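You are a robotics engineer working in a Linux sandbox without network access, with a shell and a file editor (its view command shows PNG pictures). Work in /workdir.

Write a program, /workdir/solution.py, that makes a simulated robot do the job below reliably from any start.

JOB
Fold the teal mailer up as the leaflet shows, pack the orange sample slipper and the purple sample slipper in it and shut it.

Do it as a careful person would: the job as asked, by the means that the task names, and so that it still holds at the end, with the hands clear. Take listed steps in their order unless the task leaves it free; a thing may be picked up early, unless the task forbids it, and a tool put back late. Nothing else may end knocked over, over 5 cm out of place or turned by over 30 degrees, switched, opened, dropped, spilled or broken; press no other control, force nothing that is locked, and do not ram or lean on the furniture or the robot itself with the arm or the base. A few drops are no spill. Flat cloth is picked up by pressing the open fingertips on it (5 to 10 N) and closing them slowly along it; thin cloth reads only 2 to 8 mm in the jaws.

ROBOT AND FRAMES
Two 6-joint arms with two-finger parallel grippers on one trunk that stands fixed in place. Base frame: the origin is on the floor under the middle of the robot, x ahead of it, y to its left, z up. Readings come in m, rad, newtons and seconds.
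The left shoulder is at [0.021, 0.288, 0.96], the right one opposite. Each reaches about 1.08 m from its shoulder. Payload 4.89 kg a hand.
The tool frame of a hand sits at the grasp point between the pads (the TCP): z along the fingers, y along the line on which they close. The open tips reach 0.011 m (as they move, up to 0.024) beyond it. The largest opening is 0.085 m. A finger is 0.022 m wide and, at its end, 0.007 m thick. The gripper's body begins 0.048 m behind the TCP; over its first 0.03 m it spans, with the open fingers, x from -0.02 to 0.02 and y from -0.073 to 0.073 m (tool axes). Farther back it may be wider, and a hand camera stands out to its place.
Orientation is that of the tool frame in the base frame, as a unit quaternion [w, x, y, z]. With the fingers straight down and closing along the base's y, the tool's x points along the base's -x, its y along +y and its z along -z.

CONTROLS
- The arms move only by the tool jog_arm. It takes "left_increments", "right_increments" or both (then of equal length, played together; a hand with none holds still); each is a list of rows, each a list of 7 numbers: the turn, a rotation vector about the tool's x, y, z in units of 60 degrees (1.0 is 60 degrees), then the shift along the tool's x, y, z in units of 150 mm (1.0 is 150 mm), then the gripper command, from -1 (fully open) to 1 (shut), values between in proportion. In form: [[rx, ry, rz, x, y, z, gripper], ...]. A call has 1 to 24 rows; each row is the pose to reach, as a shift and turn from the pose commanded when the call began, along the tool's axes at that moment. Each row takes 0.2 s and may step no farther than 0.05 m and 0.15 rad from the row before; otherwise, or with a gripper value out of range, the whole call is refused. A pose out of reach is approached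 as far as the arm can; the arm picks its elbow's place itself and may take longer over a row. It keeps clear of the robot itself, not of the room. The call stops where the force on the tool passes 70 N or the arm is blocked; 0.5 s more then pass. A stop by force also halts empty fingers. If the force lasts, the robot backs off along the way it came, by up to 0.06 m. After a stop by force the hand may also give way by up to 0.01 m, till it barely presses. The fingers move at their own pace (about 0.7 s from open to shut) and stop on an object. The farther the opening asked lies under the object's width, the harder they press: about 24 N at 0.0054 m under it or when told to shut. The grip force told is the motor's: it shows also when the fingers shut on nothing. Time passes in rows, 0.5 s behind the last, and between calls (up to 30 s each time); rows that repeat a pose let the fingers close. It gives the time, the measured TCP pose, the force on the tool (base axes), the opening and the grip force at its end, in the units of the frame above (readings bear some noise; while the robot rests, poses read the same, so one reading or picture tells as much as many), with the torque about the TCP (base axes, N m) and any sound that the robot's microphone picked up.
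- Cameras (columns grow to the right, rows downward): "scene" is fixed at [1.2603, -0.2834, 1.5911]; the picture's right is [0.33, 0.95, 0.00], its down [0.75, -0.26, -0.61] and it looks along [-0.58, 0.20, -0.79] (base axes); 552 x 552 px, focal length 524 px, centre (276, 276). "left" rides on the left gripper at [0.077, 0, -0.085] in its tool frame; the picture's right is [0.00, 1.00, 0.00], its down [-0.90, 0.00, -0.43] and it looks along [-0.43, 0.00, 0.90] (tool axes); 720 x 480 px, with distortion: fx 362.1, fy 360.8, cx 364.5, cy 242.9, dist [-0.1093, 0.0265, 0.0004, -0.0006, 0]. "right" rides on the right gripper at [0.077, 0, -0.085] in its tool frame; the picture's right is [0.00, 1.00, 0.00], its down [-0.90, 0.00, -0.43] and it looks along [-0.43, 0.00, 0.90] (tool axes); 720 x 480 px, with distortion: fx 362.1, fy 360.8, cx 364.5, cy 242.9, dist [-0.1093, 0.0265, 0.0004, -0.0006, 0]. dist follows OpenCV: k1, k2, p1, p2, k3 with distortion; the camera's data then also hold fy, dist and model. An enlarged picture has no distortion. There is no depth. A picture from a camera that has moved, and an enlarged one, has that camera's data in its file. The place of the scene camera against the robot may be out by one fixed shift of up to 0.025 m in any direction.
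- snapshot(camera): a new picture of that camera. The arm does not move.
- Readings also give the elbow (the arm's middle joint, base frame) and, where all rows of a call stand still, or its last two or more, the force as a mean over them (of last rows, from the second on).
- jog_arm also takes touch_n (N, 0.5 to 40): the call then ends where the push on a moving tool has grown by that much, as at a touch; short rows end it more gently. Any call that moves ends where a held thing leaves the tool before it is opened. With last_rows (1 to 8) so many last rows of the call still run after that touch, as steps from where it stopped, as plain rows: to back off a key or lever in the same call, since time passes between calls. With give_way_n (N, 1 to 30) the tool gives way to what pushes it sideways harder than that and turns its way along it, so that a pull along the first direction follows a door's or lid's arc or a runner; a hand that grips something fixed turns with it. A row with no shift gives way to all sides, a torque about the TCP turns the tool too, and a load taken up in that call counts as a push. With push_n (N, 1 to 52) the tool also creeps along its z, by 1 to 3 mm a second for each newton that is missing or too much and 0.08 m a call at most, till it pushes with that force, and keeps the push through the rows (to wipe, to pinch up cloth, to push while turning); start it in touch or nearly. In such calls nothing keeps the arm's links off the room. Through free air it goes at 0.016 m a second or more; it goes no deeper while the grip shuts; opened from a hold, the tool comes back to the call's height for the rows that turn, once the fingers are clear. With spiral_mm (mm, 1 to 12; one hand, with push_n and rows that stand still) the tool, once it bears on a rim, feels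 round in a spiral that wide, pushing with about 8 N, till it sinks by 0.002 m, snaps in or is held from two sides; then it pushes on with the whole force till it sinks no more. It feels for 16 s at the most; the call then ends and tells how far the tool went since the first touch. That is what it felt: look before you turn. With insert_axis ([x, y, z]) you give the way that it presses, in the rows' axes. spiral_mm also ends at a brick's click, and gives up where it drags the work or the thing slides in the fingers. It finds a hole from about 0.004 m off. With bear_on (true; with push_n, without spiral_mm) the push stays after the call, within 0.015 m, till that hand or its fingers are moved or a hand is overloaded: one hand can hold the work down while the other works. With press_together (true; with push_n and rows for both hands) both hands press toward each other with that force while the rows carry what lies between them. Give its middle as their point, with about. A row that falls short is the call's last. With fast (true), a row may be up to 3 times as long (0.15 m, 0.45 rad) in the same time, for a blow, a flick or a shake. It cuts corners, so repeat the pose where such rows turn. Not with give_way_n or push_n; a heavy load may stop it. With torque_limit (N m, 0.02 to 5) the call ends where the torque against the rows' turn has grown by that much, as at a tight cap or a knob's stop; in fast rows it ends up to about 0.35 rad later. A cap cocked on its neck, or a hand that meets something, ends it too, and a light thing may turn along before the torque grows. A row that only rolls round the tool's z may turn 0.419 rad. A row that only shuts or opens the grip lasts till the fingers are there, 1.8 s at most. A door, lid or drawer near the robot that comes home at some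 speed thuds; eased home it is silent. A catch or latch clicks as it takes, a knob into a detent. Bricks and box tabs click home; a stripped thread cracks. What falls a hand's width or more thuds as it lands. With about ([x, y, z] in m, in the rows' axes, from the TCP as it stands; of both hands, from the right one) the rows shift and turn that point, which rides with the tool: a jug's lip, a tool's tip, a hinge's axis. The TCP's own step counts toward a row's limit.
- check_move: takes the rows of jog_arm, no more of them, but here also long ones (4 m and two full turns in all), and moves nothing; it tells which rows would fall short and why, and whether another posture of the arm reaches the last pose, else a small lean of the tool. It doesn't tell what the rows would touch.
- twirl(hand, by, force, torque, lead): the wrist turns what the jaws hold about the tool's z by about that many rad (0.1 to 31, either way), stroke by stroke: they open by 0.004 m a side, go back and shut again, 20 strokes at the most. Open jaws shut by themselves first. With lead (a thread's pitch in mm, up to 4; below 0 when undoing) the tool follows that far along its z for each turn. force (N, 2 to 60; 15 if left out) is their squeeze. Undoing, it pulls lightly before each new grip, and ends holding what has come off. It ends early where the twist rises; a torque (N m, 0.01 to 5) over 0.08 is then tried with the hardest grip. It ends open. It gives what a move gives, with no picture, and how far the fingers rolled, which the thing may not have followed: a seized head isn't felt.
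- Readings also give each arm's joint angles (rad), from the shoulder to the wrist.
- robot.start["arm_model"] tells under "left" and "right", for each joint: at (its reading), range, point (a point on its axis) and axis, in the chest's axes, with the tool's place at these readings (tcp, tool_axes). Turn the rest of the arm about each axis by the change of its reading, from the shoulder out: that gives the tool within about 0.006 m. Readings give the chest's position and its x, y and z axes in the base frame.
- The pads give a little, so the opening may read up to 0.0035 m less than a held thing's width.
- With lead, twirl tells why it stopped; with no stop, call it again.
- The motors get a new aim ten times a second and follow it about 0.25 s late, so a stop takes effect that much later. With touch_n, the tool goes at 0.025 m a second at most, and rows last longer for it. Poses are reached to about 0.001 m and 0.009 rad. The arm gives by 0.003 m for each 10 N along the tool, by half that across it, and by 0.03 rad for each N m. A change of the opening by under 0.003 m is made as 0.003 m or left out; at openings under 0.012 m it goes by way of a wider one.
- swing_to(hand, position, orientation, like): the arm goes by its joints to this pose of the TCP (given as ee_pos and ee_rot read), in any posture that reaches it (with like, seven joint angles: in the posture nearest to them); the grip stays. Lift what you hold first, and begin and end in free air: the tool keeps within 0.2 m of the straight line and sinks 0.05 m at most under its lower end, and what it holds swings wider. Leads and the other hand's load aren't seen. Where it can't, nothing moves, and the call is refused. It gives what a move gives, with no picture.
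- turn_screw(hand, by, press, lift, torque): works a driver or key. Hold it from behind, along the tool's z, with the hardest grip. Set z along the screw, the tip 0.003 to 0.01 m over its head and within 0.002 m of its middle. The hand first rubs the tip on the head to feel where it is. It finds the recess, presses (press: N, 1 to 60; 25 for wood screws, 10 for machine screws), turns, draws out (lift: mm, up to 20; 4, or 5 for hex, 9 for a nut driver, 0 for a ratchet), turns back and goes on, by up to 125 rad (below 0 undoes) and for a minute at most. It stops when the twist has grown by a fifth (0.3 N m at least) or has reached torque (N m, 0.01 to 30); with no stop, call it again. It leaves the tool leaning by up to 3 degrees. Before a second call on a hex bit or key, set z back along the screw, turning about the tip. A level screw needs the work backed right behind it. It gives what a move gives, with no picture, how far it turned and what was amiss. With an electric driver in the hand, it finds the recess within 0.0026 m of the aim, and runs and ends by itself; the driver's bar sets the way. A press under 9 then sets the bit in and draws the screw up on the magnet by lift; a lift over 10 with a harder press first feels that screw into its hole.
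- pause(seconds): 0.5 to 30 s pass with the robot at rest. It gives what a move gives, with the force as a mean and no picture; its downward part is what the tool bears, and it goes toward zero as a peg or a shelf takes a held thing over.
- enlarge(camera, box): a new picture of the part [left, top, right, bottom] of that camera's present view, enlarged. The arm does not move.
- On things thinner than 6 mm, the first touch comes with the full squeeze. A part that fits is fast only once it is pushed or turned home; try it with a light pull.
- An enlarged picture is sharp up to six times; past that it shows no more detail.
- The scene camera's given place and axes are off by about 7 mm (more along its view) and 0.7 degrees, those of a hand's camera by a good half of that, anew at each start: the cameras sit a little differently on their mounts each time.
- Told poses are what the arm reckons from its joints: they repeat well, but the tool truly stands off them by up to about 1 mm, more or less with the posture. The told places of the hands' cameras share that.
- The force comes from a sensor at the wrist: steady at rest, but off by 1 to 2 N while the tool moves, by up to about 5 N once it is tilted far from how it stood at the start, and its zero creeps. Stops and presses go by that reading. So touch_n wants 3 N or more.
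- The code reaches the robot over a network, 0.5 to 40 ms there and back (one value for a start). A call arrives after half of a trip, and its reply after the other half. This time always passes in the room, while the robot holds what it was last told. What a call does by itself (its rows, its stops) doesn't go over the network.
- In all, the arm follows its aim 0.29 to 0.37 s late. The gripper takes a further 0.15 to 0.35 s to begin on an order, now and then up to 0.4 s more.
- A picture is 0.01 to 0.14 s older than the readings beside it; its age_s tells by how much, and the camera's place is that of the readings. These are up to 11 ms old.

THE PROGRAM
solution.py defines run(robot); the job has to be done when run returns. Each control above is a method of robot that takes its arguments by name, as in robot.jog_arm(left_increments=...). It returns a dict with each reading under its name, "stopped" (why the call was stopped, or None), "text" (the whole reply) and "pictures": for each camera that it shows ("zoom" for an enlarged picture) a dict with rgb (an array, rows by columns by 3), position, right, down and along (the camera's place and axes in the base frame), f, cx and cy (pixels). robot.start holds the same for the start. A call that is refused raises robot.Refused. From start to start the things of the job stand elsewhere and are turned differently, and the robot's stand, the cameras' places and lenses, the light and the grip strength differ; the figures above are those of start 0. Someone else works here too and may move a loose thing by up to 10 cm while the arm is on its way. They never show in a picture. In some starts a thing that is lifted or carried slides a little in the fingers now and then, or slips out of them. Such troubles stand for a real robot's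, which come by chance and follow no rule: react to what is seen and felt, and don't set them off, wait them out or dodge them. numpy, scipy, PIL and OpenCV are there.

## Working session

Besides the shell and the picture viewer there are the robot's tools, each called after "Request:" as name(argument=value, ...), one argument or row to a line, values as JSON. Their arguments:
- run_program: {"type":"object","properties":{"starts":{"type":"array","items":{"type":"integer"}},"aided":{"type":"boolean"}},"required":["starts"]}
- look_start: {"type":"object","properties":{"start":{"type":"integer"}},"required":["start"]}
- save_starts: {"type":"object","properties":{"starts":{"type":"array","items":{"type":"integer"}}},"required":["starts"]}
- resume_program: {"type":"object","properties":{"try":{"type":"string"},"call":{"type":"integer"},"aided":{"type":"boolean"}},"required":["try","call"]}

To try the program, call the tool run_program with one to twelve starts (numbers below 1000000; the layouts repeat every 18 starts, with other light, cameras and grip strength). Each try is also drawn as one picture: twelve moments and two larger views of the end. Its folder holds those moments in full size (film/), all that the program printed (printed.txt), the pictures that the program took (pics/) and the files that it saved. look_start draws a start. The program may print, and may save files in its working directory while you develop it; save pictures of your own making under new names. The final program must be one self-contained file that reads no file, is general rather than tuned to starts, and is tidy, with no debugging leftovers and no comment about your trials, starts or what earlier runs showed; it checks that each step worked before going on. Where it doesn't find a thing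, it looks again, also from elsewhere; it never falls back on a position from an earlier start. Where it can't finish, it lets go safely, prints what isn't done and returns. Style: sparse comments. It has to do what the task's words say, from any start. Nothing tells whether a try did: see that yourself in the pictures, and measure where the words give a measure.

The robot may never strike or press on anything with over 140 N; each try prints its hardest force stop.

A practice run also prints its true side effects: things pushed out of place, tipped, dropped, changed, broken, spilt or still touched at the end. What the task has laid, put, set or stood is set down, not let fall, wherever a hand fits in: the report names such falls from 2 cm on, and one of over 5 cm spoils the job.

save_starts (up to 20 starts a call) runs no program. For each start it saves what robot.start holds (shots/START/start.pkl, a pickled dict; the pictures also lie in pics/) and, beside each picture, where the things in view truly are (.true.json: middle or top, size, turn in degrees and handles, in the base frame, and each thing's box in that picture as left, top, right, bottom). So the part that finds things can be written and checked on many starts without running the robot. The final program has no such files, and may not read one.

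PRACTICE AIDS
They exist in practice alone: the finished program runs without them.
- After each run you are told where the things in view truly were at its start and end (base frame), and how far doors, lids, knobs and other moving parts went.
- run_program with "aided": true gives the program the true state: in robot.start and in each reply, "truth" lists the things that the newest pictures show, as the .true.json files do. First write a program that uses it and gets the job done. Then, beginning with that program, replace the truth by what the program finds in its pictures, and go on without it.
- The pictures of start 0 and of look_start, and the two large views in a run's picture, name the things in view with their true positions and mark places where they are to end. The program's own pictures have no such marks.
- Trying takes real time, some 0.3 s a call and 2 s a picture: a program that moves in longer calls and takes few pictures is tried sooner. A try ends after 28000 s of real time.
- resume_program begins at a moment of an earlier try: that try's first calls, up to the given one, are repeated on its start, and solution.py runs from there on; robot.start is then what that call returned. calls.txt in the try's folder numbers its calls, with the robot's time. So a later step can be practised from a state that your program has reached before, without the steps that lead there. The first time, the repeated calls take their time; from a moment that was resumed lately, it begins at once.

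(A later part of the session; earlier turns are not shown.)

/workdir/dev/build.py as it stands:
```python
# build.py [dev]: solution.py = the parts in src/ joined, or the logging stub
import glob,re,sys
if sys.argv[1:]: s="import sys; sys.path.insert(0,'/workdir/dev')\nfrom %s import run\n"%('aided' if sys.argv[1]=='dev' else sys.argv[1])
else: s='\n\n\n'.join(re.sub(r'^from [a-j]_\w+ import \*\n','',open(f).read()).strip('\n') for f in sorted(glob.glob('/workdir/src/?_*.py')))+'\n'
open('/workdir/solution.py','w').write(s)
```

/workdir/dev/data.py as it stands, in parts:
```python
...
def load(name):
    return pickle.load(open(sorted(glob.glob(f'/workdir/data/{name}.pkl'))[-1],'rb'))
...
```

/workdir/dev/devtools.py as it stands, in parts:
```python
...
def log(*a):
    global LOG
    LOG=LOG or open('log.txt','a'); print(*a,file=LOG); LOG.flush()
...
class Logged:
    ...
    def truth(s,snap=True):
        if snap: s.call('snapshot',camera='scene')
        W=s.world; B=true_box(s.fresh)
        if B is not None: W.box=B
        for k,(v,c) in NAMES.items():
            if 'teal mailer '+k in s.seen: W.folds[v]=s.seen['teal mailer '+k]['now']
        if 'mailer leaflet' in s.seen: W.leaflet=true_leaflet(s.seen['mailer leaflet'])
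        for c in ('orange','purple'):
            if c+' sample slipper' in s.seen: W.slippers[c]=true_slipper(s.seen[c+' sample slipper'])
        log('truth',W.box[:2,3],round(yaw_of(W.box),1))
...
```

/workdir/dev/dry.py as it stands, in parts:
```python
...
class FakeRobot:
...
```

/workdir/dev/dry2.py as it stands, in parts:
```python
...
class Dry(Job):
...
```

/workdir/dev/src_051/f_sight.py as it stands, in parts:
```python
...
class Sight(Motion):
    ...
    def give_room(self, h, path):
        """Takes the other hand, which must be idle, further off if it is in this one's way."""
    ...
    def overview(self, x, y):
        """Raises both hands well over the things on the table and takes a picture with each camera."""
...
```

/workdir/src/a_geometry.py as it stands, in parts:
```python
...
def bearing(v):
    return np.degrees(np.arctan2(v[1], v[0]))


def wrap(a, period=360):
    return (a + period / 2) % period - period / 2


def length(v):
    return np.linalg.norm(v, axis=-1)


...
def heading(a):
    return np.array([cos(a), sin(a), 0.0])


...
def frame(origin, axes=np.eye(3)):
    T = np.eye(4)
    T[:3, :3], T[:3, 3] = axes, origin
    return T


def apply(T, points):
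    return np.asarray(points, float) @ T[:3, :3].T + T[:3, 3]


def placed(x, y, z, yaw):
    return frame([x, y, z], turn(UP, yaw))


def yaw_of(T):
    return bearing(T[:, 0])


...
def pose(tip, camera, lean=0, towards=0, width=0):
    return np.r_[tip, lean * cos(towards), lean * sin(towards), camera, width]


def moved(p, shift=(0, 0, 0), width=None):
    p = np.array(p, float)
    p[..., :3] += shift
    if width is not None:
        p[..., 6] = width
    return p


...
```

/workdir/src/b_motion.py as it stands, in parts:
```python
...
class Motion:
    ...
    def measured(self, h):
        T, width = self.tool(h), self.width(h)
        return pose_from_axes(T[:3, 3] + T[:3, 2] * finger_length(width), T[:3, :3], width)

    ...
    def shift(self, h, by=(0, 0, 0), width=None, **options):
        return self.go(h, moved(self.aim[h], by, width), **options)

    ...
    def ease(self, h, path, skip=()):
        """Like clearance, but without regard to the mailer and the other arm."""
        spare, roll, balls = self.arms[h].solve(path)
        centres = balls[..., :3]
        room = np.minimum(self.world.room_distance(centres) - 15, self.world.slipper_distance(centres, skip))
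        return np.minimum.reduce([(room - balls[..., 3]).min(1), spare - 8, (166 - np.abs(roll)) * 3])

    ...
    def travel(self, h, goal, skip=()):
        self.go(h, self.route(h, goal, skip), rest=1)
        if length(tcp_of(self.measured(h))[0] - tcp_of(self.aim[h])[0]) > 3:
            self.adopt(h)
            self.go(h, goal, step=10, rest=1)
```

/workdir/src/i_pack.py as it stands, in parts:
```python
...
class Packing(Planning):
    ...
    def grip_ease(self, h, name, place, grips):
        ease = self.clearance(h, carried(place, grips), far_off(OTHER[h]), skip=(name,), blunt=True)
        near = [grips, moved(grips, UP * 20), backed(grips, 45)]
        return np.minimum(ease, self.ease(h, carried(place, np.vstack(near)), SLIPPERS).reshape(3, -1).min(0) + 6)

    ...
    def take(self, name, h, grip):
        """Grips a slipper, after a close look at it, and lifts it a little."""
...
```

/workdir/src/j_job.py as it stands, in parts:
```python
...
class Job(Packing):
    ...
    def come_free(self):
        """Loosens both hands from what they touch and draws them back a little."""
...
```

```bash
cd /workdir && for r in runs/05[14]_start*; do grep -B1 -A40 'STEP standing' $r/log.txt | grep -E '^LOOK' | head -2 | grep -oE ' (F|B|Lid):[-0-9/]+' | tr -d '\n'; grep -A3 'STEP folding the left side' $r/log.txt | head -4 | grep -oE ' (F|B|Lid)=[-0-9]+' | head -3| tr -d '\n'; echo; done; X='view<|^truth|bite'; dev/l.sh 54 23 350 384 "$X" | cut -c1-200 | head -32
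```

```text
 F:87 B:79 F:90 B:93 F=89 B=92 F=89
 F:85 B:81 F:90 B:93 F=89 B=92 F=89

 F:85 B:80 F:90 B:93 F=89 B=92 Lid=2
 F:85 B:82 F:92 B:93 F=91 B=92 F=91
 F:85 B:81 F:90 B:93 F=90 B=92 F=90
 F:86 B:78 F:91 B:93 F=90 B=92 Lid=2
 F:87 B:80 F:90 B:93 F=88 B=92 Lid=2
 F:85 B:83 F:91 B:93 F=90 B=92 Lid=2
 F:86 B:81 F:91 B:93 F=89 B=92 Lid=2
 F:84 B:81 F:89 B:93 F=89 B=92 F=89
 F:87 B:82 F:92 B:93 F=90 B=92 Lid=2
 F:88 B:83 F:91 B:93 F=89 B=92 Lid=2
 F:85 B:79 F:92 B:93 F=90 B=92 Lid=2
#350 travel L[-163.3 -72.8 374] f[0.3 0.9 -0.9] w85 lfe=90 lO=90 lT=86 lI=93 rfe=90 rO=90 rT=84 rI=95 | BOX [0.8 -1 0.5] 0.2
#351 travel L[-164.1 -74.1 371.7] f[0.8 0.9 -0.8] w85
LOOK26 (514,3,740.5,-86) err [-0.5 0.7] 0.1 sup 0.91/659 F:91 B:92 lfe:90 lbe:87 lO:91 lT:90/86 lI:90/93 rfe:90 rbe:88 rO:89 rT:90/84 rI:90/95
STEP packing the slippers at call 354
TROUBLE packing the slippers Trouble('the purple slipper cannot be reached') pack set_aside
LOOK27 (514,3,740.5,-86) err [-0.6 0.8] 0.1 sup 0.89/659 F:91 B:91 lfe:90 lbe:87 lO:91 lT:90/86 lI:90/93 rfe:90 rbe:88 rO:89 rT:90/84 rI:90/95
STEP packing the slippers at call 357
TROUBLE packing the slippers Trouble('the purple slipper cannot be reached') pack set_aside
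LOOK28 (514,3,740.5,-86) err [-0.5 0.7] 0.0 sup 0.90/661 F:91 B:91 lfe:90 lbe:87 lO:91 lT:90/86 lI:90/93 rfe:90 rbe:88 rO:89 rT:90/84 rI:90/95
STEP packing the slippers at call 360
TROUBLE packing the slippers Trouble('the purple slipper cannot be reached') pack set_aside
LOOK29 (514,3,740.5,-86) err [-0.6 0.8] 0.1 sup 0.90/659 F:90 B:91 lfe:90 lbe:87 lO:91 lT:90/86 lI:90/93 rfe:90 rbe:88 rO:89 rT:90/84 rI:90/95
STEP packing the slippers at call 363
TROUBLE packing the slippers Trouble('the purple slipper cannot be reached') pack set_aside
LOOK30 (514,3,740.5,-86) err [-0.5 0.8] 0.1 sup 0.90/658 F:90 B:91 lfe:90 lbe:87 lO:91 lT:90/86 lI:90/93 rfe:90 rbe:88 rO:89 rT:90/84 rI:90/95
STEP packing the slippers at call 366
TROUBLE packing the slippers Trouble('the purple slipper cannot be reached') pack set_aside
LOOK31 (514,3,740.5,-86) err [-0.5 0.8] 0.1 sup 0.90/659 F:91 B:91 lfe:90 lbe:87 lO:91 lT:90/86 lI:90/93 rfe:90 rbe:88 rO:89 rT:90/84 rI:90/95
STEP packing the slippers at call 369
TROUBLE packing the slippers Trouble('the purple slipper cannot be reached') pack set_aside
LOOK32 (514,3,740.5,-86) err [-0.6 0.8] 0.0 sup 0.88/659 F:90 B:91 lfe:90 lbe:87 lO:91 lT:90/86 lI:90/93 rfe:90 rbe:88 rO:89 rT:90/84 rI:90/95
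STEP packing the slippers at call 372
TROUBLE packing the slippers Trouble('the purple slipper cannot be reached') pack set_aside
LOOK33 (514,3,740.5,-86) err [-0.6 0.8] 0.1 sup 0.90/661 F:91 B:91 lfe:90 lbe:87 lO:91 lT:90/86 lI:90/93 rfe:90 rbe:88 rO:89 rT:90/84 rI:90/95
STEP packing the slippers at call 375
TROUBLE packing the slippers Trouble('the purple slipper cannot be reached') pack set_aside
LOOK34 (514,3,740.5,-86) err [-0.5 0.7] 0.1 sup 0.90/659 F:91 B:91 lfe:90 lbe:87 lO:91 lT:90/86 lI:90/93 rfe:90 rbe:88 rO:89 rT:90/84 rI:90/95
STEP packing the slippers at call 378
TROUBLE packing the slippers Trouble('the purple slipper cannot be reached') pack set_aside
LOOK35 (514,3,740.5,-86) err [-0.6 0.8] 0.1 sup 0.90/659 F:91 B:91 lfe:90 lbe:87 lO:91 lT:90/86 lI:90/93 rfe:90 rbe:88 rO:89 rT:90/84 rI:90/95
STEP packing the slippers at call 381
TROUBLE packing the slippers Trouble('the purple slipper cannot be reached') pack set_aside
```

```bash
cd /workdir && n=$(grep -m1 'STEP packing' runs/054_start30/log.txt | awk '{print $NF}'); X='view<|^truth|bite|withdraw'; dev/l.sh 54 30 $n $((n+125)) "$X" | sed -E 's/ (F|B|Lid|Tk|[lr](fe|be|O|T|I|W))[:=][-0-9/]+//g; s/sample slipper//; s/; the commanded.*//' | cut -c1-170 | sed '/left wing/,$d'
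```

```text
LOOK25 (512,7,739.9,-89) err [0.3 0.7] 0.1 sup 0.93/688
STEP packing the slippers at call 348
take orange left [31 0 20.1 2.6 -22.2 250 76]
#349 travel L[-264 -108.6 176] f[0 0.6 0.4] w79
#350 travel L[-324.4 -124 66.6] f[0.6 -0.4 -0.2] w76
#354 take L[-323.3 -136.9 31.4] f[0.4 0.3 0.1] w76
#355 take L[-323.6 -141.8 20.2] f[0.3 -0.2 0.3] w76
 MOVED orange  [358 299 761 -3] -> [347 306 773 -14] tilt 13
#356 take L[-321.9 -139.7 31.2] f[2.5 -0.3 14.6] w30 STOP stopped in row 5 (left hand): the force on the tool passed its limit at 70 N (the readings
take26 (512,7,739.9,-89) err [0.5 0.9] 0.2
TROUBLE packing the slippers Trouble('a move was stopped (stopped in row 5 (left hand): the force on the tool passed its limit at 70 N (the readings are from after the st
 MOVED orange  [347 306 773 -14] -> [347 308 761 -10]
#357 come_free L[-321.1 -140.4 31.5] f[0.6 -0.2 0.3] w52
#358 come_free L[-320.1 -132 59.1] f[0.3 -0.5 -0.5] w52
LOOK27 (511,7,739.9,-89) err [0.1 0.2] -0.0 sup 0.94/688
STEP packing the slippers at call 363
take orange left [31 0 20.1 2.6 -22.2 250 76]
#364 travel L[-269.3 -112.7 176.4] f[0.4 0.5 0.2] w79
#365 travel L[-331.3 -131.1 66.4] f[0.6 -0.2 0] w76
#369 take L[-333.1 -145.9 30.6] f[0.3 0.2 -0.1] w76
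#370 take L[-333.6 -150.1 19.8] f[0.4 -0.1 0] w76
 MOVED orange  [347 308 761 -10] -> [333 317 764 -27] tilt 5
#371 take L[-332.9 -149.8 23.7] f[2.1 -1.1 6.6] w38
#372 take L[-333.9 -150.8 37.7] f[0.4 -0.5 -0.7] w31 STOP stopped in row 2 (left hand): the held thing left the tool
take28 (511,7,739.9,-89) err [0.3 0.4] 0.1
TROUBLE packing the slippers Trouble('a move was stopped (stopped in row 2 (left hand): the held thing left the tool
#373 come_free L[-333.8 -150 37.9] f[0.4 -0.4 0.1] w53
#374 come_free L[-332.4 -140.6 65.5] f[0.1 -0.6 0] w53
LOOK29 (512,7,739.9,-89) err [0.3 0.5] -0.0 sup 0.94/689
STEP packing the slippers at call 379
take orange left [31 0 20.1 2.6 -22.2 250 76]
#380 travel L[-274.1 -118.3 176] f[0.3 -0 0.3] w80
#381 travel L[-337.9 -138.2 66.1] f[0.4 -0.5 0.3] w77
#385 take L[-343.3 -151.4 30.4] f[0.3 -0.4 0] w77
#386 take L[-344.8 -155.8 19.6] f[0.2 -0.5 0.3] w77
 MOVED orange  [336 322 761 -20] -> [323 332 763 -37] tilt 3
#387 take L[-344.4 -155.4 22.8] f[1 -0.6 5.9] w38
#388 take L[-344.4 -155.9 37.3] f[0.5 -0.7 -0.1] w30 STOP stopped in row 2 (left hand): the held thing left the tool
take30 (512,7,739.9,-89) err [0.5 0.7] 0.1
TROUBLE packing the slippers Trouble('a move was stopped (stopped in row 2 (left hand): the held thing left the tool
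#389 come_free L[-344.5 -155.6 38.3] f[0.7 -0.5 0.1] w52
#390 come_free L[-341.1 -146.7 65.4] f[-0 -0.9 -0.7] w52
LOOK31 (512,7,739.9,-89) err [-0.1 0.6] -0.1 sup 0.94/690
STEP packing the slippers at call 395
take orange left [31 0 20.1 2.6 -22.2 250 76]
#396 travel L[-296.1 -128.2 152.3] f[-0.1 0 0.7] w79
#397 travel L[-349.3 -145.8 66.7] f[-0.3 -0.4 -0.2] w76
#401 take L[-356.6 -158.8 31.1] f[0.1 -0.6 0] w76
#402 take L[-357.9 -162.5 20.4] f[0.3 -0.8 0.3] w76
 MOVED orange  [327 337 761 -29] -> [320 348 762 -49] tilt 2
#403 take L[-358.6 -162.1 21.2] f[-0.2 -0.3 0.7] w37
 MOVED orange  [320 348 762 -49] -> [320 348 779 -49] tilt 2
#404 take L[-358.7 -162.8 38.5] f[0.1 -0.7 -0.7] w36 g12
take32 (512,7,739.9,-89) err [0.2 0.8] 0.0
 MOVED orange  [320 348 779 -49] -> [447 249 781 -137] tilt 2
#405 move_slipper L[-220.2 -44.6 40.8] f[-1.5 -0.6 0.2] w36 g12
 MOVED orange  [447 249 781 -137] -> [494 196 781 163] tilt 2
#406 move_slipper L[-164.2 -25.9 40.8] f[-1.1 0.7 -0.2] w36 g12
confirm33 sup 0.92/462 apart 1.9 true 1.3
 MOVED orange  [494 196 781 163] -> [555 14 846 163] tilt 2
#410 move_slipper L[18.3 31.5 105.4] f[-1.4 0.6 -0.2] w36 g11 | BOX [-1.8 6.5 1.1] -1.0
bring true grip [27.5 -3.2 20.5 -92] 2
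 MOVED orange  [555 14 846 163] -> [555 14 765 163] tilt 3
#411 set_down L[18.7 32.1 24.2] f[-1.7 0.9 2.2] w36 g12 | BOX [-2.8 8.5 1.1] -2.0
#412 move_slipper L[18.2 32 23.8] f[-1 0.2 0.8] w60 | BOX [-0.8 7.4 1.1] -2.0
#413 move_slipper L[20.9 15.2 65.1] f[-1.3 0.3 -0.4] w60
LOOK34 (520,8,739.9,-91) err [0.3 0.6] 0.0 sup 0.94/690
STEP packing the slippers at call 417
take purple left [31 0 21.5 -0.9 -31.6 70 76]
#418 travel L[-21.8 329.9 121.1] f[-1 1.8 0.2] w80
#419 travel L[7.1 422.2 65.6] f[-1.2 1.5 0.4] w77
 MOVED folded pink t-shirt [1300 80 771 3] -> [1305 79 750 0]
#423 take L[17.5 440.2 33.6] f[-1.3 1.6 0.8] w77
#424 take L[20.3 445.5 23.3] f[-1.6 1.9 1] w77
 MOVED purple  [982 7 761 149] -> [987 -3 762 134] tilt 2
#425 take L[20.9 445.9 25.3] f[-1.6 1.3 3.2] w35
 MOVED purple  [987 -3 762 134] -> [987 -3 777 134] tilt 2
#426 take L[21 445.5 41.4] f[-1.5 2.1 -0.1] w35 g10
take35 (520,8,739.9,-91) err [0 0.7] -0.1
 MOVED purple  [987 -3 777 134] -> [848 19 779 48] tilt 2
#427 move_slipper L[-35.3 310.3 42.9] f[0.4 2 -0.6] w35 g10
 MOVED purple  [848 19 779 48] -> [705 70 778 -35] tilt 1
#428 move_slipper L[-85.2 202.2 42.5] f[0.6 -0.5 -0.8] w35 g10
 MOVED purple  [705 70 778 -35] -> [788 113 779 -105] tilt 2
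#429 move_slipper L[-99.2 292.1 43] f[-0.5 -1.3 -0.1] w35 g10
bring true grip [27.2 -4 23.9 -273.5] 2
 MOVED purple  [788 113 779 -105] -> [788 113 762 -104] tilt 2
#430 set_down L[-99.8 291.9 25.3] f[-0.8 -1.1 0.9] w35 g10 STOP stopped in row 4 (left hand): the force on the tool changed by as much as was asked; the c
#431 move_slipper L[-99.6 292 24.9] f[-0.9 -1.5 0.9] w59
#432 move_slipper L[-76.2 292 63.3] f[-0.9 -1.3 -0.3] w59
LOOK36 (520,8,739.9,-91) err [0 0.5] 0.1 sup 0.94/689
STEP packing the slippers at call 436
take purple left [31 0 17 10 0 90 64]
#437 travel L[-99 305.5 66.1] f[0.1 -0.1 0.6] w66
#441 take L[-101.3 301.3 29.5] f[0.4 0.1 0.5] w66
#442 take L[-100.8 300.2 18.6] f[0.2 0.6 4] w63
#443 take L[-101.5 298.9 17.3] f[0.2 -0.3 0.5] w35
 MOVED purple  [785 110 764 -98] -> [785 110 781 -98] tilt 2
#444 take L[-101.4 298.9 34.9] f[0 -0.1 -0.7] w35 g11
take37 (520,8,739.9,-91) err [0.3 0.6] 0.3
 MOVED purple  [785 110 781 -98] -> [667 233 783 -6] tilt 2
#445 move_slipper L[-262 147.9 36.5] f[0.3 1 0.2] w35 g11
 MOVED purple  [667 233 783 -6] -> [660 241 783 3] tilt 2
#446 move_slipper L[-271 135.2 36.3] f[-0.5 1.1 0] w35 g11
confirm38 sup 0.91/424 apart 2.6 true 1.3
 MOVED purple  [660 241 783 3] -> [493 -9 848 3] tilt 2
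#450 move_slipper L[-18.2 -28.3 101.8] f[-0.6 1.1 0.5] w35 g10
bring true grip [36.4 0 15.4 86.2] 2
 MOVED purple  [493 -9 848 3] -> [492 -8 773 2] tilt 8
#451 set_down L[-18.5 -28.8 21.2] f[-0 0.5 1.4] w34 g9 STOP stopped in row 17 (left hand): the force on the tool changed by as much as was asked; the
 MOVED purple  [492 -8 773 2] -> [490 -2 763 1]
#452 move_slipper L[-18.3 -29.4 21.6] f[0.4 0.7 3] w58 | BOX [-2 -0.8 1.1] -0.2
#453 move_slipper L[-25.9 -29.4 64.8] f[0.5 1 -0.1] w58
LOOK39 (519,10,739.9,-91) err [-0.3 0.6] -0.1 sup 0.90/691
```

```bash
cd /workdir && cat > dev/p.sh <<'E'
#!/bin/bash
/workdir/dev/l.sh $1 $2 $3 $4 'view<|^truth|bite|withdraw|^take[0-9]|come_free|travel' | sed -E 's/ (F|B|Lid|Tk|[lr](fe|be|O|T|I|W))[:=][-0-9/]+//g; s/sample slipper//; s/; the c.*//; s/STOP stopped in row [0-9]+ \(\w+ hand\): (the force on the tool)?/STOP/' | cut -c1-150
E
chmod +x dev/p.sh; dev/p.sh 54 23 338 350; for s in 19 23 26 27 28 29; do echo == $s; grep -E '^take (orange|purple)|^bring|TROUBLE.*(left the|not in the)' runs/054_start$s/log.txt | sed -E 's/ +/ /g; s/TROUBLE.*(left the tool|not in the fingers).*\) /\1 /; s/\. / /g; s/bring true grip/=>/; s/^take //' | tr '\n' ';'; echo; done
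```

```text
LOOK24 (514,3,740.5,-86) err [-0.5 0.6] 0.1 sup 0.92/668
STEP packing the slippers at call 340
take purple left [31 0 23.9 -7.7 -50.4 250 76]
#345 take L[-5.7 515.5 30.6] f[0.2 -1.2 -4.4] w77 | BOX [0.8 -1 0.5] 0.2
#346 take L[-5 524.3 23] f[0 -1.5 -5] w77
 MOVED purple  [1035 71 761 -174] -> [1053 61 762 -175] tilt 2
#347 take L[-4.9 524.7 23.6] f[-0.3 -1.4 -3.2] w32
TROUBLE packing the slippers Trouble('the slipper is not in the fingers') pack set_aside move_slipper take take
== 19
orange right [31 0 17 10 0 90 64.];=> [ 35.8 0.4 15.5 -268.3] 3;orange left [-15 0 3 0 0 0 82.];=> [-16 0.3 5.5 -0.3] 0;orange right [ 31 0 20.1 2.6 22.2 110 76 ];=> [ 26.8 4.3 18.6 -264.6] 7;purple right [ 31 0 17 10 0 270 64.];=> [ 34.8 -0.9 14.5 267.5] 3;
== 23
orange left [31 0 17 10 0 90 64.];=> [35.5 -0.4 15 93.2] 3;orange left [ 31 0 20.1 2.6 22.2 110 76 ];=> [ 26.2 7.4 23.1 -266.4] 2;purple left [ 31 0 23.9 -7.7 -50.4 250 76 ];not in the fingers pack set_aside move_slipper take take;
== 26
orange left [31 0 17 10 0 90 64.];=> [34.2 2.8 16 93 ] 3;orange left [31 0 17 10 0 90 64.];=> [ 35.7 -0.8 15 453 ] 2;orange right [ 31 0 21.5 -0.9 31.6 110 76 ];left the tool pack move_slipper take take shift go play;orange right [ 31 0 22.8 -4.3 41 110 76 ];=> [ 26.7 1.9 24.8 -265 ] 2;purple right [ 31 0 17 10 0 270 64.];=> [ 35.9 0.3 17 -92.1] 2;
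== 27
orange left [31 0 17 10 0 90 64.];=> [33.8 3 14.8 92.3] 3;left the tool clear_away set_aside move_slipper go play;orange left [ 31 0 20.1 2.6 -22.2 250 76 ];=> [ 28.7 -5.5 21.9 268.3] 2;purple left [31 0 22.8 10 40 90 64 ];=> [37.7 4.4 21.6 91.2] 4;purple left [31 0 17 10 0 90 64.];=> [34.8 0.5 16.8 86.3] 2;
== 28
orange left [ 31 0 20.1 2.6 22.2 110 76 ];=> [25.6 3.2 21.9 94.7] 2;purple right [ 31 0 17 10 0 270 64.];=> [ 35.3 -1.5 14.8 -92.5] 2;
== 29
orange left [31 0 17 10 0 90 64.];=> [33.6 0.8 15 93.5] 3;orange right [ 31 0 20.1 2.6 -22.2 250 76 ];=> [ 28 -5.3 22.1 -91.6] 3;purple left [31 0 18.6 10 10 90 64 ];left the tool pack move_slipper go play;purple left [31 0 17 10 0 90 64.];=> [35.4 -1.3 16 86.6] 2;
```

```bash
cd /workdir && for s in 27 29; do n=$(grep -m1 -E '^#.*STOP.*left the tool' runs/054_start$s/log.txt | sed 's/^#\([0-9]*\).*/\1/'); dev/p.sh 54 $s $((n-3)) $((n+3)); done; cat > dev/t11.py <<'E'
from top import *
D=pickle.load(open('packstate.pkl','rb'))
i=5; R=FakeRobot(i); b=Dry(R); b.world.__dict__.update(D[i][0]); b.aim=D[i][1]; b.world.folds.update(back=91,lid=1)
for y,leans in ((32,(10,15,20,25,30,40)),(-29,(-20,-10,0,10,20))):
  for off in (12,16):
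    for pitch in (6,10):
        for w in (52,58):
            goal=b.world.box@placed(-off,y,3.5,0)
            G=np.array([[31,0,17+9*abs(sin(l)),pitch,-l,270,w] for l in leans])
            print(y,off,pitch,w,b.grip_ease('right','orange',goal,G).round(),b.grip_ease('right','orange',frame(UP*82)@goal,G).round())
E
cd dev; python3 t11.py
```

```text
#37 move_slipper L[4.9 470 36.5] f[0.1 0.3 -0.6] w35 g11
bring true grip [33.8 3 14.8 92.3] 3
 MOVED orange  [401 409 784 -45] -> [400 409 764 -45] tilt 3
#38 set_down L[4.2 469.8 16.7] f[0.4 0.8 -0.5] w35 g10
 MOVED orange  [400 409 764 -45] -> [401 412 775 -48] tilt 13
#39 move_slipper L[3.6 471.4 20.1] f[-3.6 4.4 9.6] w62 g10
 MOVED orange  [401 412 775 -48] -> [410 416 761 -48]
#40 move_slipper L[11.5 468.1 53.3] f[0.1 0.7 -0.4] w58 STOPthe held thing left the tool
TROUBLE folding the front wall Trouble('a move was stopped (stopped in row 3 (left hand): the held thing left the tool
#362 take L[-323.9 402.7 20.8] f[-1 0.7 2.9] w64 | BOX [1 -1.8 0.5] 0.4
#363 take L[-324.1 402.6 19.6] f[-1.1 0.5 1.7] w36
 MOVED purple  [952 159 763 -17] -> [952 158 781 -17] tilt 3
#364 take L[-323.6 402.4 37.3] f[-0.1 0.4 -0.5] w36 g15
 MOVED purple  [952 158 781 -17] -> [911 157 761 -17]
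 MOVED roll of parcel tape [1115 522 764 2] -> [1002 526 764 2]
#365 move_slipper L[-299.9 310.9 38.3] f[-0.2 1.2 0.2] w32 STOPthe held thing left the tool
TROUBLE packing the slippers Trouble('a move was stopped (stopped in row 6 (left hand): the held thing left the tool
32 12 6 52 [-12.  -1.   9.   9.   9.   6.] [-14.  -4.   6.  17.  27.  38.]
32 12 6 58 [-12.  -2.   6.   6.   6.   5.] [-15.  -4.   6.  16.  26.  38.]
32 12 10 52 [-12.  -1.   6.   6.   4.   0.] [-14.  -4.   6.  16.  27.  37.]
32 12 10 58 [-12.  -2.   3.   3.   3.  -1.] [-15.  -5.   6.  16.  26.  37.]
32 16 6 52 [-12.  -1.   9.  13.  12.   9.] [-14.  -4.   6.  17.  27.  38.]
32 16 6 58 [-12.  -2.   9.  10.  10.   8.] [-15.  -4.   6.  16.  26.  38.]
32 16 10 52 [-12.  -1.   9.   8.   7.   4.] [-14.  -4.   6.  16.  27.  37.]
32 16 10 58 [-12.  -2.   7.   7.   6.   2.] [-15.  -5.   6.  16.  26.  37.]
-29 12 6 52 [-34.   1.   9.   9.   2.] [-16.   4.  26.  47.  59.]
-29 12 6 58 [-35.   1.   6.   6.   2.] [-16.   4.  26.  46.  58.]
-29 12 10 52 [-36.   0.   6.   6.   2.] [-16.   4.  26.  47.  57.]
-29 12 10 58 [-37.  -0.   3.   3.   2.] [-15.   4.  26.  46.  57.]
-29 16 6 52 [-34.   1.  13.   9.   2.] [-16.   4.  26.  47.  59.]
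-29 16 6 58 [-35.   1.  10.   9.   2.] [-16.   4.  26.  46.  58.]
-29 16 10 52 [-36.  -0.  10.   9.   2.] [-16.   4.  26.  47.  57.]
-29 16 10 58 [-37.  -0.   7.   7.   2.] [-15.   4.  26.  46.  57.]
```

```bash
cd /workdir
cat > dev/s_drag.py <<'E'
from aided import *
class T(Watched):
    def work(s):
        W=s.world; s.overview(400,230); s.truth(); W.corner=placed(250,-330,739.5,0)
        if W.leaflet is None: W.leaflet=placed(700,900,739.5,0)
        name='purple'
        for k,(x,lean,cam,force) in enumerate([(-35,45,0,8),(-35,45,90,8),(15,45,0,8),(15,45,90,8),(40,50,0,8),(-15,30,0,5),(-50,55,0,12),(60,45,0,8)]):
            s.truth(); S=W.slippers[name]; pt=apply(S,[x,0,60]); h=min(HANDS,key=lambda h:length((pt-s.arms[h].base)[:2])); to=bearing(s.arms[h].base-pt)
            P=[pose(pt,to+cam+c,lean,to) for c in (180,0)]; p=max(P,key=lambda p:min(s.ease(h,moved(p,-UP*45),SLIPPERS)[0],5))
            way=heading(to)*(90 if k==0 else 60*(-1)**(k+1))
            if k: way=heading(to+(90 if k in(3,4) else 0))*50*(-1)**(k)
            try:
                s.give_room(h,p); s.travel(h,p,(name,)); z=s.force(h)
                s.shift(h,-UP*58,step=5,touch_n=5); z1=s.measured(h)[2]-739.5
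                s.shift(h,-UP*force/1.7,rest=1); f1=s.force(h)-z; z2=s.measured(h)[2]-739.5
                s.shift(h,way,step=12,rest=1); f2=s.force(h)-z
                s.shift(h,UP*50); s.truth(); S2=W.slippers[name]
                log('TRIAL',x,lean,cam,force,'rel',round(wrap(bearing(way)-yaw_of(S))),f'z {z1:.0f} {z2:.0f}',f1.round(),f2.round(),'way',way[:2].round(),'went',(apply(S2,[x,0,0])-apply(S,[x,0,0]))[:2].round(),'turn',round(wrap(yaw_of(S2)-yaw_of(S))),'tilt',s.seen[name+' sample slipper']['tilt'])
            except Trouble as e: log('TRIAL',x,lean,cam,force,repr(e)[:100]); s.come_free()
        return []
def run(robot):
    import aided; aided.run(robot,T)
E
python3 dev/build.py s_drag
```

```text
(no output)
```

Request:
run_program(
  starts=[4,13],
  aided=true,
)

```text
start 4: the program ran to its end; ended at 92 s after 63 calls; force stops 0; side effects: none; picture: runs/055_start4/film.png
truly, at the start (base frame, m): teal mailer middle [0.698, 0.018, 0.741], turned -5.0 degrees; orange sample slipper middle [0.366, -0.021, 0.761], turned -50.0 degrees; teal mailer inside top [0.698, 0.022, 0.743], turned -5.0 degrees; purple sample slipper middle [0.955, 0.184, 0.761], turned -9.0 degrees; teal mailer left lid wing middle [0.6, 0.226, 0.741], turned to 0.0 degrees (shut 90.0, open 0.0); teal mailer lid middle [0.713, 0.215, 0.741], turned to -0.0 degrees (shut 90.0, open 0.0); teal mailer left back ear middle [0.578, 0.126, 0.741], turned to 0.0 degrees (shut 90.0, open 0.0); teal mailer tuck flap middle [0.721, 0.31, 0.741], turned to -0.0 degrees (shut 90.0, open 0.0); teal mailer back wall middle [0.706, 0.117, 0.741], turned to -0.0 degrees (shut 90.0, open 0.0); mailer leaflet middle [0.656, 0.509, 0.873], turned 12.0 degrees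; teal mailer left front ear middle [0.562, -0.071, 0.741], turned to -0.0 degrees (shut 90.0, open 0.0); teal mailer right lid wing middle [0.827, 0.208, 0.741], turned to 0.0 degrees (shut 90.0, open 0.0); teal mailer left outer wall middle [0.565, 0.028, 0.741], turned to 0.0 degrees (shut 90.0, open 0.0); teal mailer left wall top middle [0.529, 0.031, 0.741], turned to 0.0 degrees (shut 90.0, open 0.0); teal mailer front wall middle [0.69, -0.082, 0.741], turned to 0.0 degrees (shut 90.0, open 0.0); teal mailer left inner wall middle [0.494, 0.034, 0.741], turned to 0.0 degrees (shut 90.0, open 0.0)
truly, at the end (base frame, m): teal mailer middle [0.698, 0.018, 0.741], turned -5.0 degrees; orange sample slipper middle [0.366, -0.021, 0.761], turned -50.0 degrees; teal mailer inside top [0.698, 0.022, 0.743], turned -5.0 degrees; purple sample slipper middle [0.971, 0.132, 0.761], turned -17.0 degrees; teal mailer right lid wing middle [0.827, 0.208, 0.741], turned to 0.0 degrees (shut 90.0, open 0.0); teal mailer right back ear middle [0.833, 0.106, 0.741], turned to 0.0 degrees (shut 90.0, open 0.0); folded pink t-shirt middle [1.223, 0.142, 0.791], turned 7.0 degrees; folded pink t-shirt middle [1.222, 0.137, 0.771], turned 8.0 degrees; teal mailer right inner wall middle [0.902, 0.001, 0.741], turned to 0.0 degrees (shut 90.0, open 0.0); folded pink t-shirt middle [1.227, 0.137, 0.75], turned 5.0 degrees; teal mailer right wall top middle [0.867, 0.004, 0.741], turned to 0.0 degrees (shut 90.0, open 0.0); teal mailer right outer wall middle [0.831, 0.007, 0.741], turned to 0.0 degrees (shut 90.0, open 0.0); teal mailer lid middle [0.713, 0.215, 0.741], turned to -0.0 degrees (shut 90.0, open 0.0); teal mailer back wall middle [0.706, 0.117, 0.741], turned to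 -0.0 degrees (shut 90.0, open 0.0); teal mailer tuck flap middle [0.721, 0.31, 0.741], turned to -0.0 degrees (shut 90.0, open 0.0); teal mailer right front ear middle [0.817, -0.091, 0.741], turned to -0.0 degrees (shut 90.0, open 0.0)
truly, parts that move: teal mailer left lid wing turns from 90 (shut) to 0 (open) degrees: 0 at the start, 0 to 0 on the way, 0 at the end; teal mailer lid turns from 90 (shut) to 0 (open) degrees: -0 at the start, -0 to -0 on the way, -0 at the end; teal mailer left back ear turns from 90 (shut) to 0 (open) degrees: 0 at the start, 0 to 0 on the way, 0 at the end; teal mailer tuck flap turns from 90 (shut) to 0 (open) degrees: -0 at the start, -0 to -0 on the way, -0 at the end; teal mailer back wall turns from 90 (shut) to 0 (open) degrees: -0 at the start, -0 to -0 on the way, -0 at the end; teal mailer left front ear turns from 90 (shut) to 0 (open) degrees: -0 at the start, -0 to -0 on the way, -0 at the end; teal mailer right lid wing turns from 90 (shut) to 0 (open) degrees: 0 at the start, 0 to 0 on the way, 0 at the end; teal mailer left outer wall turns from 90 (shut) to 0 (open) degrees: 0 at the start, 0 to 0 on the way, 0 at the end
done

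start 13: the program ran to its end; ended at 79 s after 53 calls; force stops 0; side effects: none; picture: runs/055_start13/film.png
truly, at the start (base frame, m): teal mailer middle [0.779, 0.025, 0.741], turned 13.0 degrees; orange sample slipper middle [0.4, -0.007, 0.761], turned -103.0 degrees; teal mailer inside top [0.778, 0.029, 0.743], turned 13.0 degrees; purple sample slipper middle [1.065, 0.185, 0.761], turned 26.0 degrees; mailer leaflet middle [0.713, 0.483, 0.873], turned -1.0 degrees; teal mailer left front ear middle [0.676, -0.099, 0.741], turned to -0.0 degrees (shut 90.0, open 0.0); teal mailer tuck flap middle [0.715, 0.311, 0.741], turned to -0.0 degrees (shut 90.0, open 0.0); teal mailer left lid wing middle [0.624, 0.195, 0.741], turned to 0.0 degrees (shut 90.0, open 0.0); teal mailer lid middle [0.736, 0.219, 0.741], turned to -0.0 degrees (shut 90.0, open 0.0); teal mailer left inner wall middle [0.58, -0.02, 0.741], turned to 0.0 degrees (shut 90.0, open 0.0); teal mailer left wall top middle [0.614, -0.012, 0.741], turned to 0.0 degrees (shut 90.0, open 0.0); teal mailer left outer wall middle [0.649, -0.004, 0.741], turned to 0.0 degrees (shut 90.0, open 0.0); teal mailer front wall middle [0.801, -0.072, 0.741], turned to 0.0 degrees (shut 90.0, open 0.0); teal mailer left back ear middle [0.633, 0.093, 0.741], turned to 0.0 degrees (shut 90.0, open 0.0); teal mailer back wall middle [0.757, 0.123, 0.741], turned to -0.0 degrees (shut 90.0, open 0.0); teal mailer right lid wing middle [0.847, 0.245, 0.741], turned to 0.0 degrees (shut 90.0, open 0.0)
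truly, at the end (base frame, m): teal mailer middle [0.775, 0.025, 0.741], turned 13.0 degrees; orange sample slipper middle [0.4, -0.007, 0.761], turned -103.0 degrees; teal mailer inside top [0.774, 0.029, 0.743], turned 13.0 degrees; purple sample slipper middle [1.022, 0.189, 0.761], turned 0.0 degrees; teal mailer right inner wall middle [0.974, 0.071, 0.742], turned to -0.0 degrees (shut 90.0, open 0.0); teal mailer right back ear middle [0.877, 0.15, 0.741], turned to 0.0 degrees (shut 90.0, open 0.0); teal mailer right wall top middle [0.94, 0.063, 0.742], turned to -0.0 degrees (shut 90.0, open 0.0); teal mailer right outer wall middle [0.905, 0.055, 0.742], turned to 0.0 degrees (shut 90.0, open 0.0); teal mailer right lid wing middle [0.841, 0.245, 0.742], turned to 0.0 degrees (shut 90.0, open 0.0); teal mailer right front ear middle [0.922, -0.043, 0.741], turned to -0.0 degrees (shut 90.0, open 0.0); teal mailer back wall middle [0.752, 0.122, 0.741], turned to 0.0 degrees (shut 90.0, open 0.0); teal mailer lid middle [0.73, 0.218, 0.741], turned to 0.0 degrees (shut 90.0, open 0.0); teal mailer front wall middle [0.797, -0.072, 0.741], turned to -0.0 degrees (shut 90.0, open 0.0); teal mailer tuck flap middle [0.709, 0.311, 0.741], turned to -0.0 degrees (shut 90.0, open 0.0); folded pink t-shirt middle [1.283, 0.072, 0.791], turned 2.0 degrees; folded pink t-shirt middle [1.282, 0.068, 0.771], turned 3.0 degrees
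truly, parts that move: teal mailer left front ear turns from 90 (shut) to 0 (open) degrees: -0 at the start, -0 to -0 on the way, -0 at the end; teal mailer tuck flap turns from 90 (shut) to 0 (open) degrees: -0 at the start, -0 to -0 on the way, -0 at the end; teal mailer left lid wing turns from 90 (shut) to 0 (open) degrees: 0 at the start, 0 to 0 on the way, 0 at the end; teal mailer lid turns from 90 (shut) to 0 (open) degrees: -0 at the start, -0 to -0 on the way, 0 at the end; teal mailer left inner wall turns from 90 (shut) to 0 (open) degrees: 0 at the start, 0 to 0 on the way, 0 at the end; teal mailer left wall top turns from 90 (shut) to 0 (open) degrees: 0 at the start, 0 to 0 on the way, 0 at the end; teal mailer left outer wall turns from 90 (shut) to 0 (open) degrees: 0 at the start, 0 to 0 on the way, 0 at the end; teal mailer front wall turns from 90 (shut) to 0 (open) degrees: 0 at the start, 0 to 0 on the way, -0 at the end
done
```

```bash
cd /workdir && grep -hE 'TRIAL|FAILED|Error' runs/055_*/log.txt | sed -E 's/ +/ /g; s/\. / /g; s/\.\]/]/g' | cut -c1-170
```

```text
TRIAL -35 45 0 8 rel 49 z 20 19 [-1 1 5] [ 2 -4 8] way [-87 23] went [-69 2] turn -25 tilt 0
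TRIAL -35 45 90 8 rel -106 z 15 14 [-1 0 5] [-4 2 5] way [ 48 -13] went [ 36 -10] turn 0 tilt 0
TRIAL 15 45 0 8 rel 76 z 46 44 [1 0 4] [0 0 0] way [-49 11] went [ 2 -1] turn 0 tilt 0
TRIAL 15 45 90 8 rel -14 z 43 41 [ 2 -0 4] [ 0 -1 0] way [11 49] went [2 1] turn 0 tilt 0
TRIAL 40 50 0 8 Trouble('the left hand has no room at its goal')
TRIAL -15 30 0 5 Trouble('a move was stopped (out of reach)')
TRIAL -50 55 0 12 rel 73 z 21 19 [-2 -0 9] [ 5 -2 8] way [-48 14] went [-40 10] turn -1 tilt 0
TRIAL 60 45 0 8 Trouble('the left hand has no room at its goal')
TRIAL -35 45 0 8 rel 82 z 19 19 [-2 -0 6] [-0 0 0] way [-86 26] went [-12 4] turn -2 tilt 0
TRIAL -35 45 90 8 rel -96 z 15 14 [-1 0 5] [-3 2 6] way [ 48 -15] went [ 35 -10] turn 1 tilt 0
TRIAL 15 45 0 8 rel 86 z 46 44 [1 1 4] [-0 -0 0] way [-49 12] went [ 1 -1] turn 0 tilt 0
TRIAL 15 45 90 8 rel -4 z 43 41 [2 0 3] [ 0 0 -0] way [12 49] went [2 1] turn 0 tilt 0
TRIAL 40 50 0 8 rel 178 z 38 37 [-0 1 4] [-1 2 5] way [-11 -49] went [-11 -43] turn -3 tilt 0
TRIAL -15 30 0 5 rel -95 z 17 16 [-1 -2 4] [-1 -1 6] way [ 47 -16] went [16 -6] turn 1 tilt 0
TRIAL -50 55 0 12 rel 82 z 21 19 [-4 1 8] [-1 0 -0] way [-47 17] went [-18 5] turn -2 tilt 0
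TRIAL 60 45 0 8 rel -90 z 25 24 [-2 -1 6] [-0 -0 0] way [ 49 -12] went [ 6 -3] turn -3 tilt 0
```

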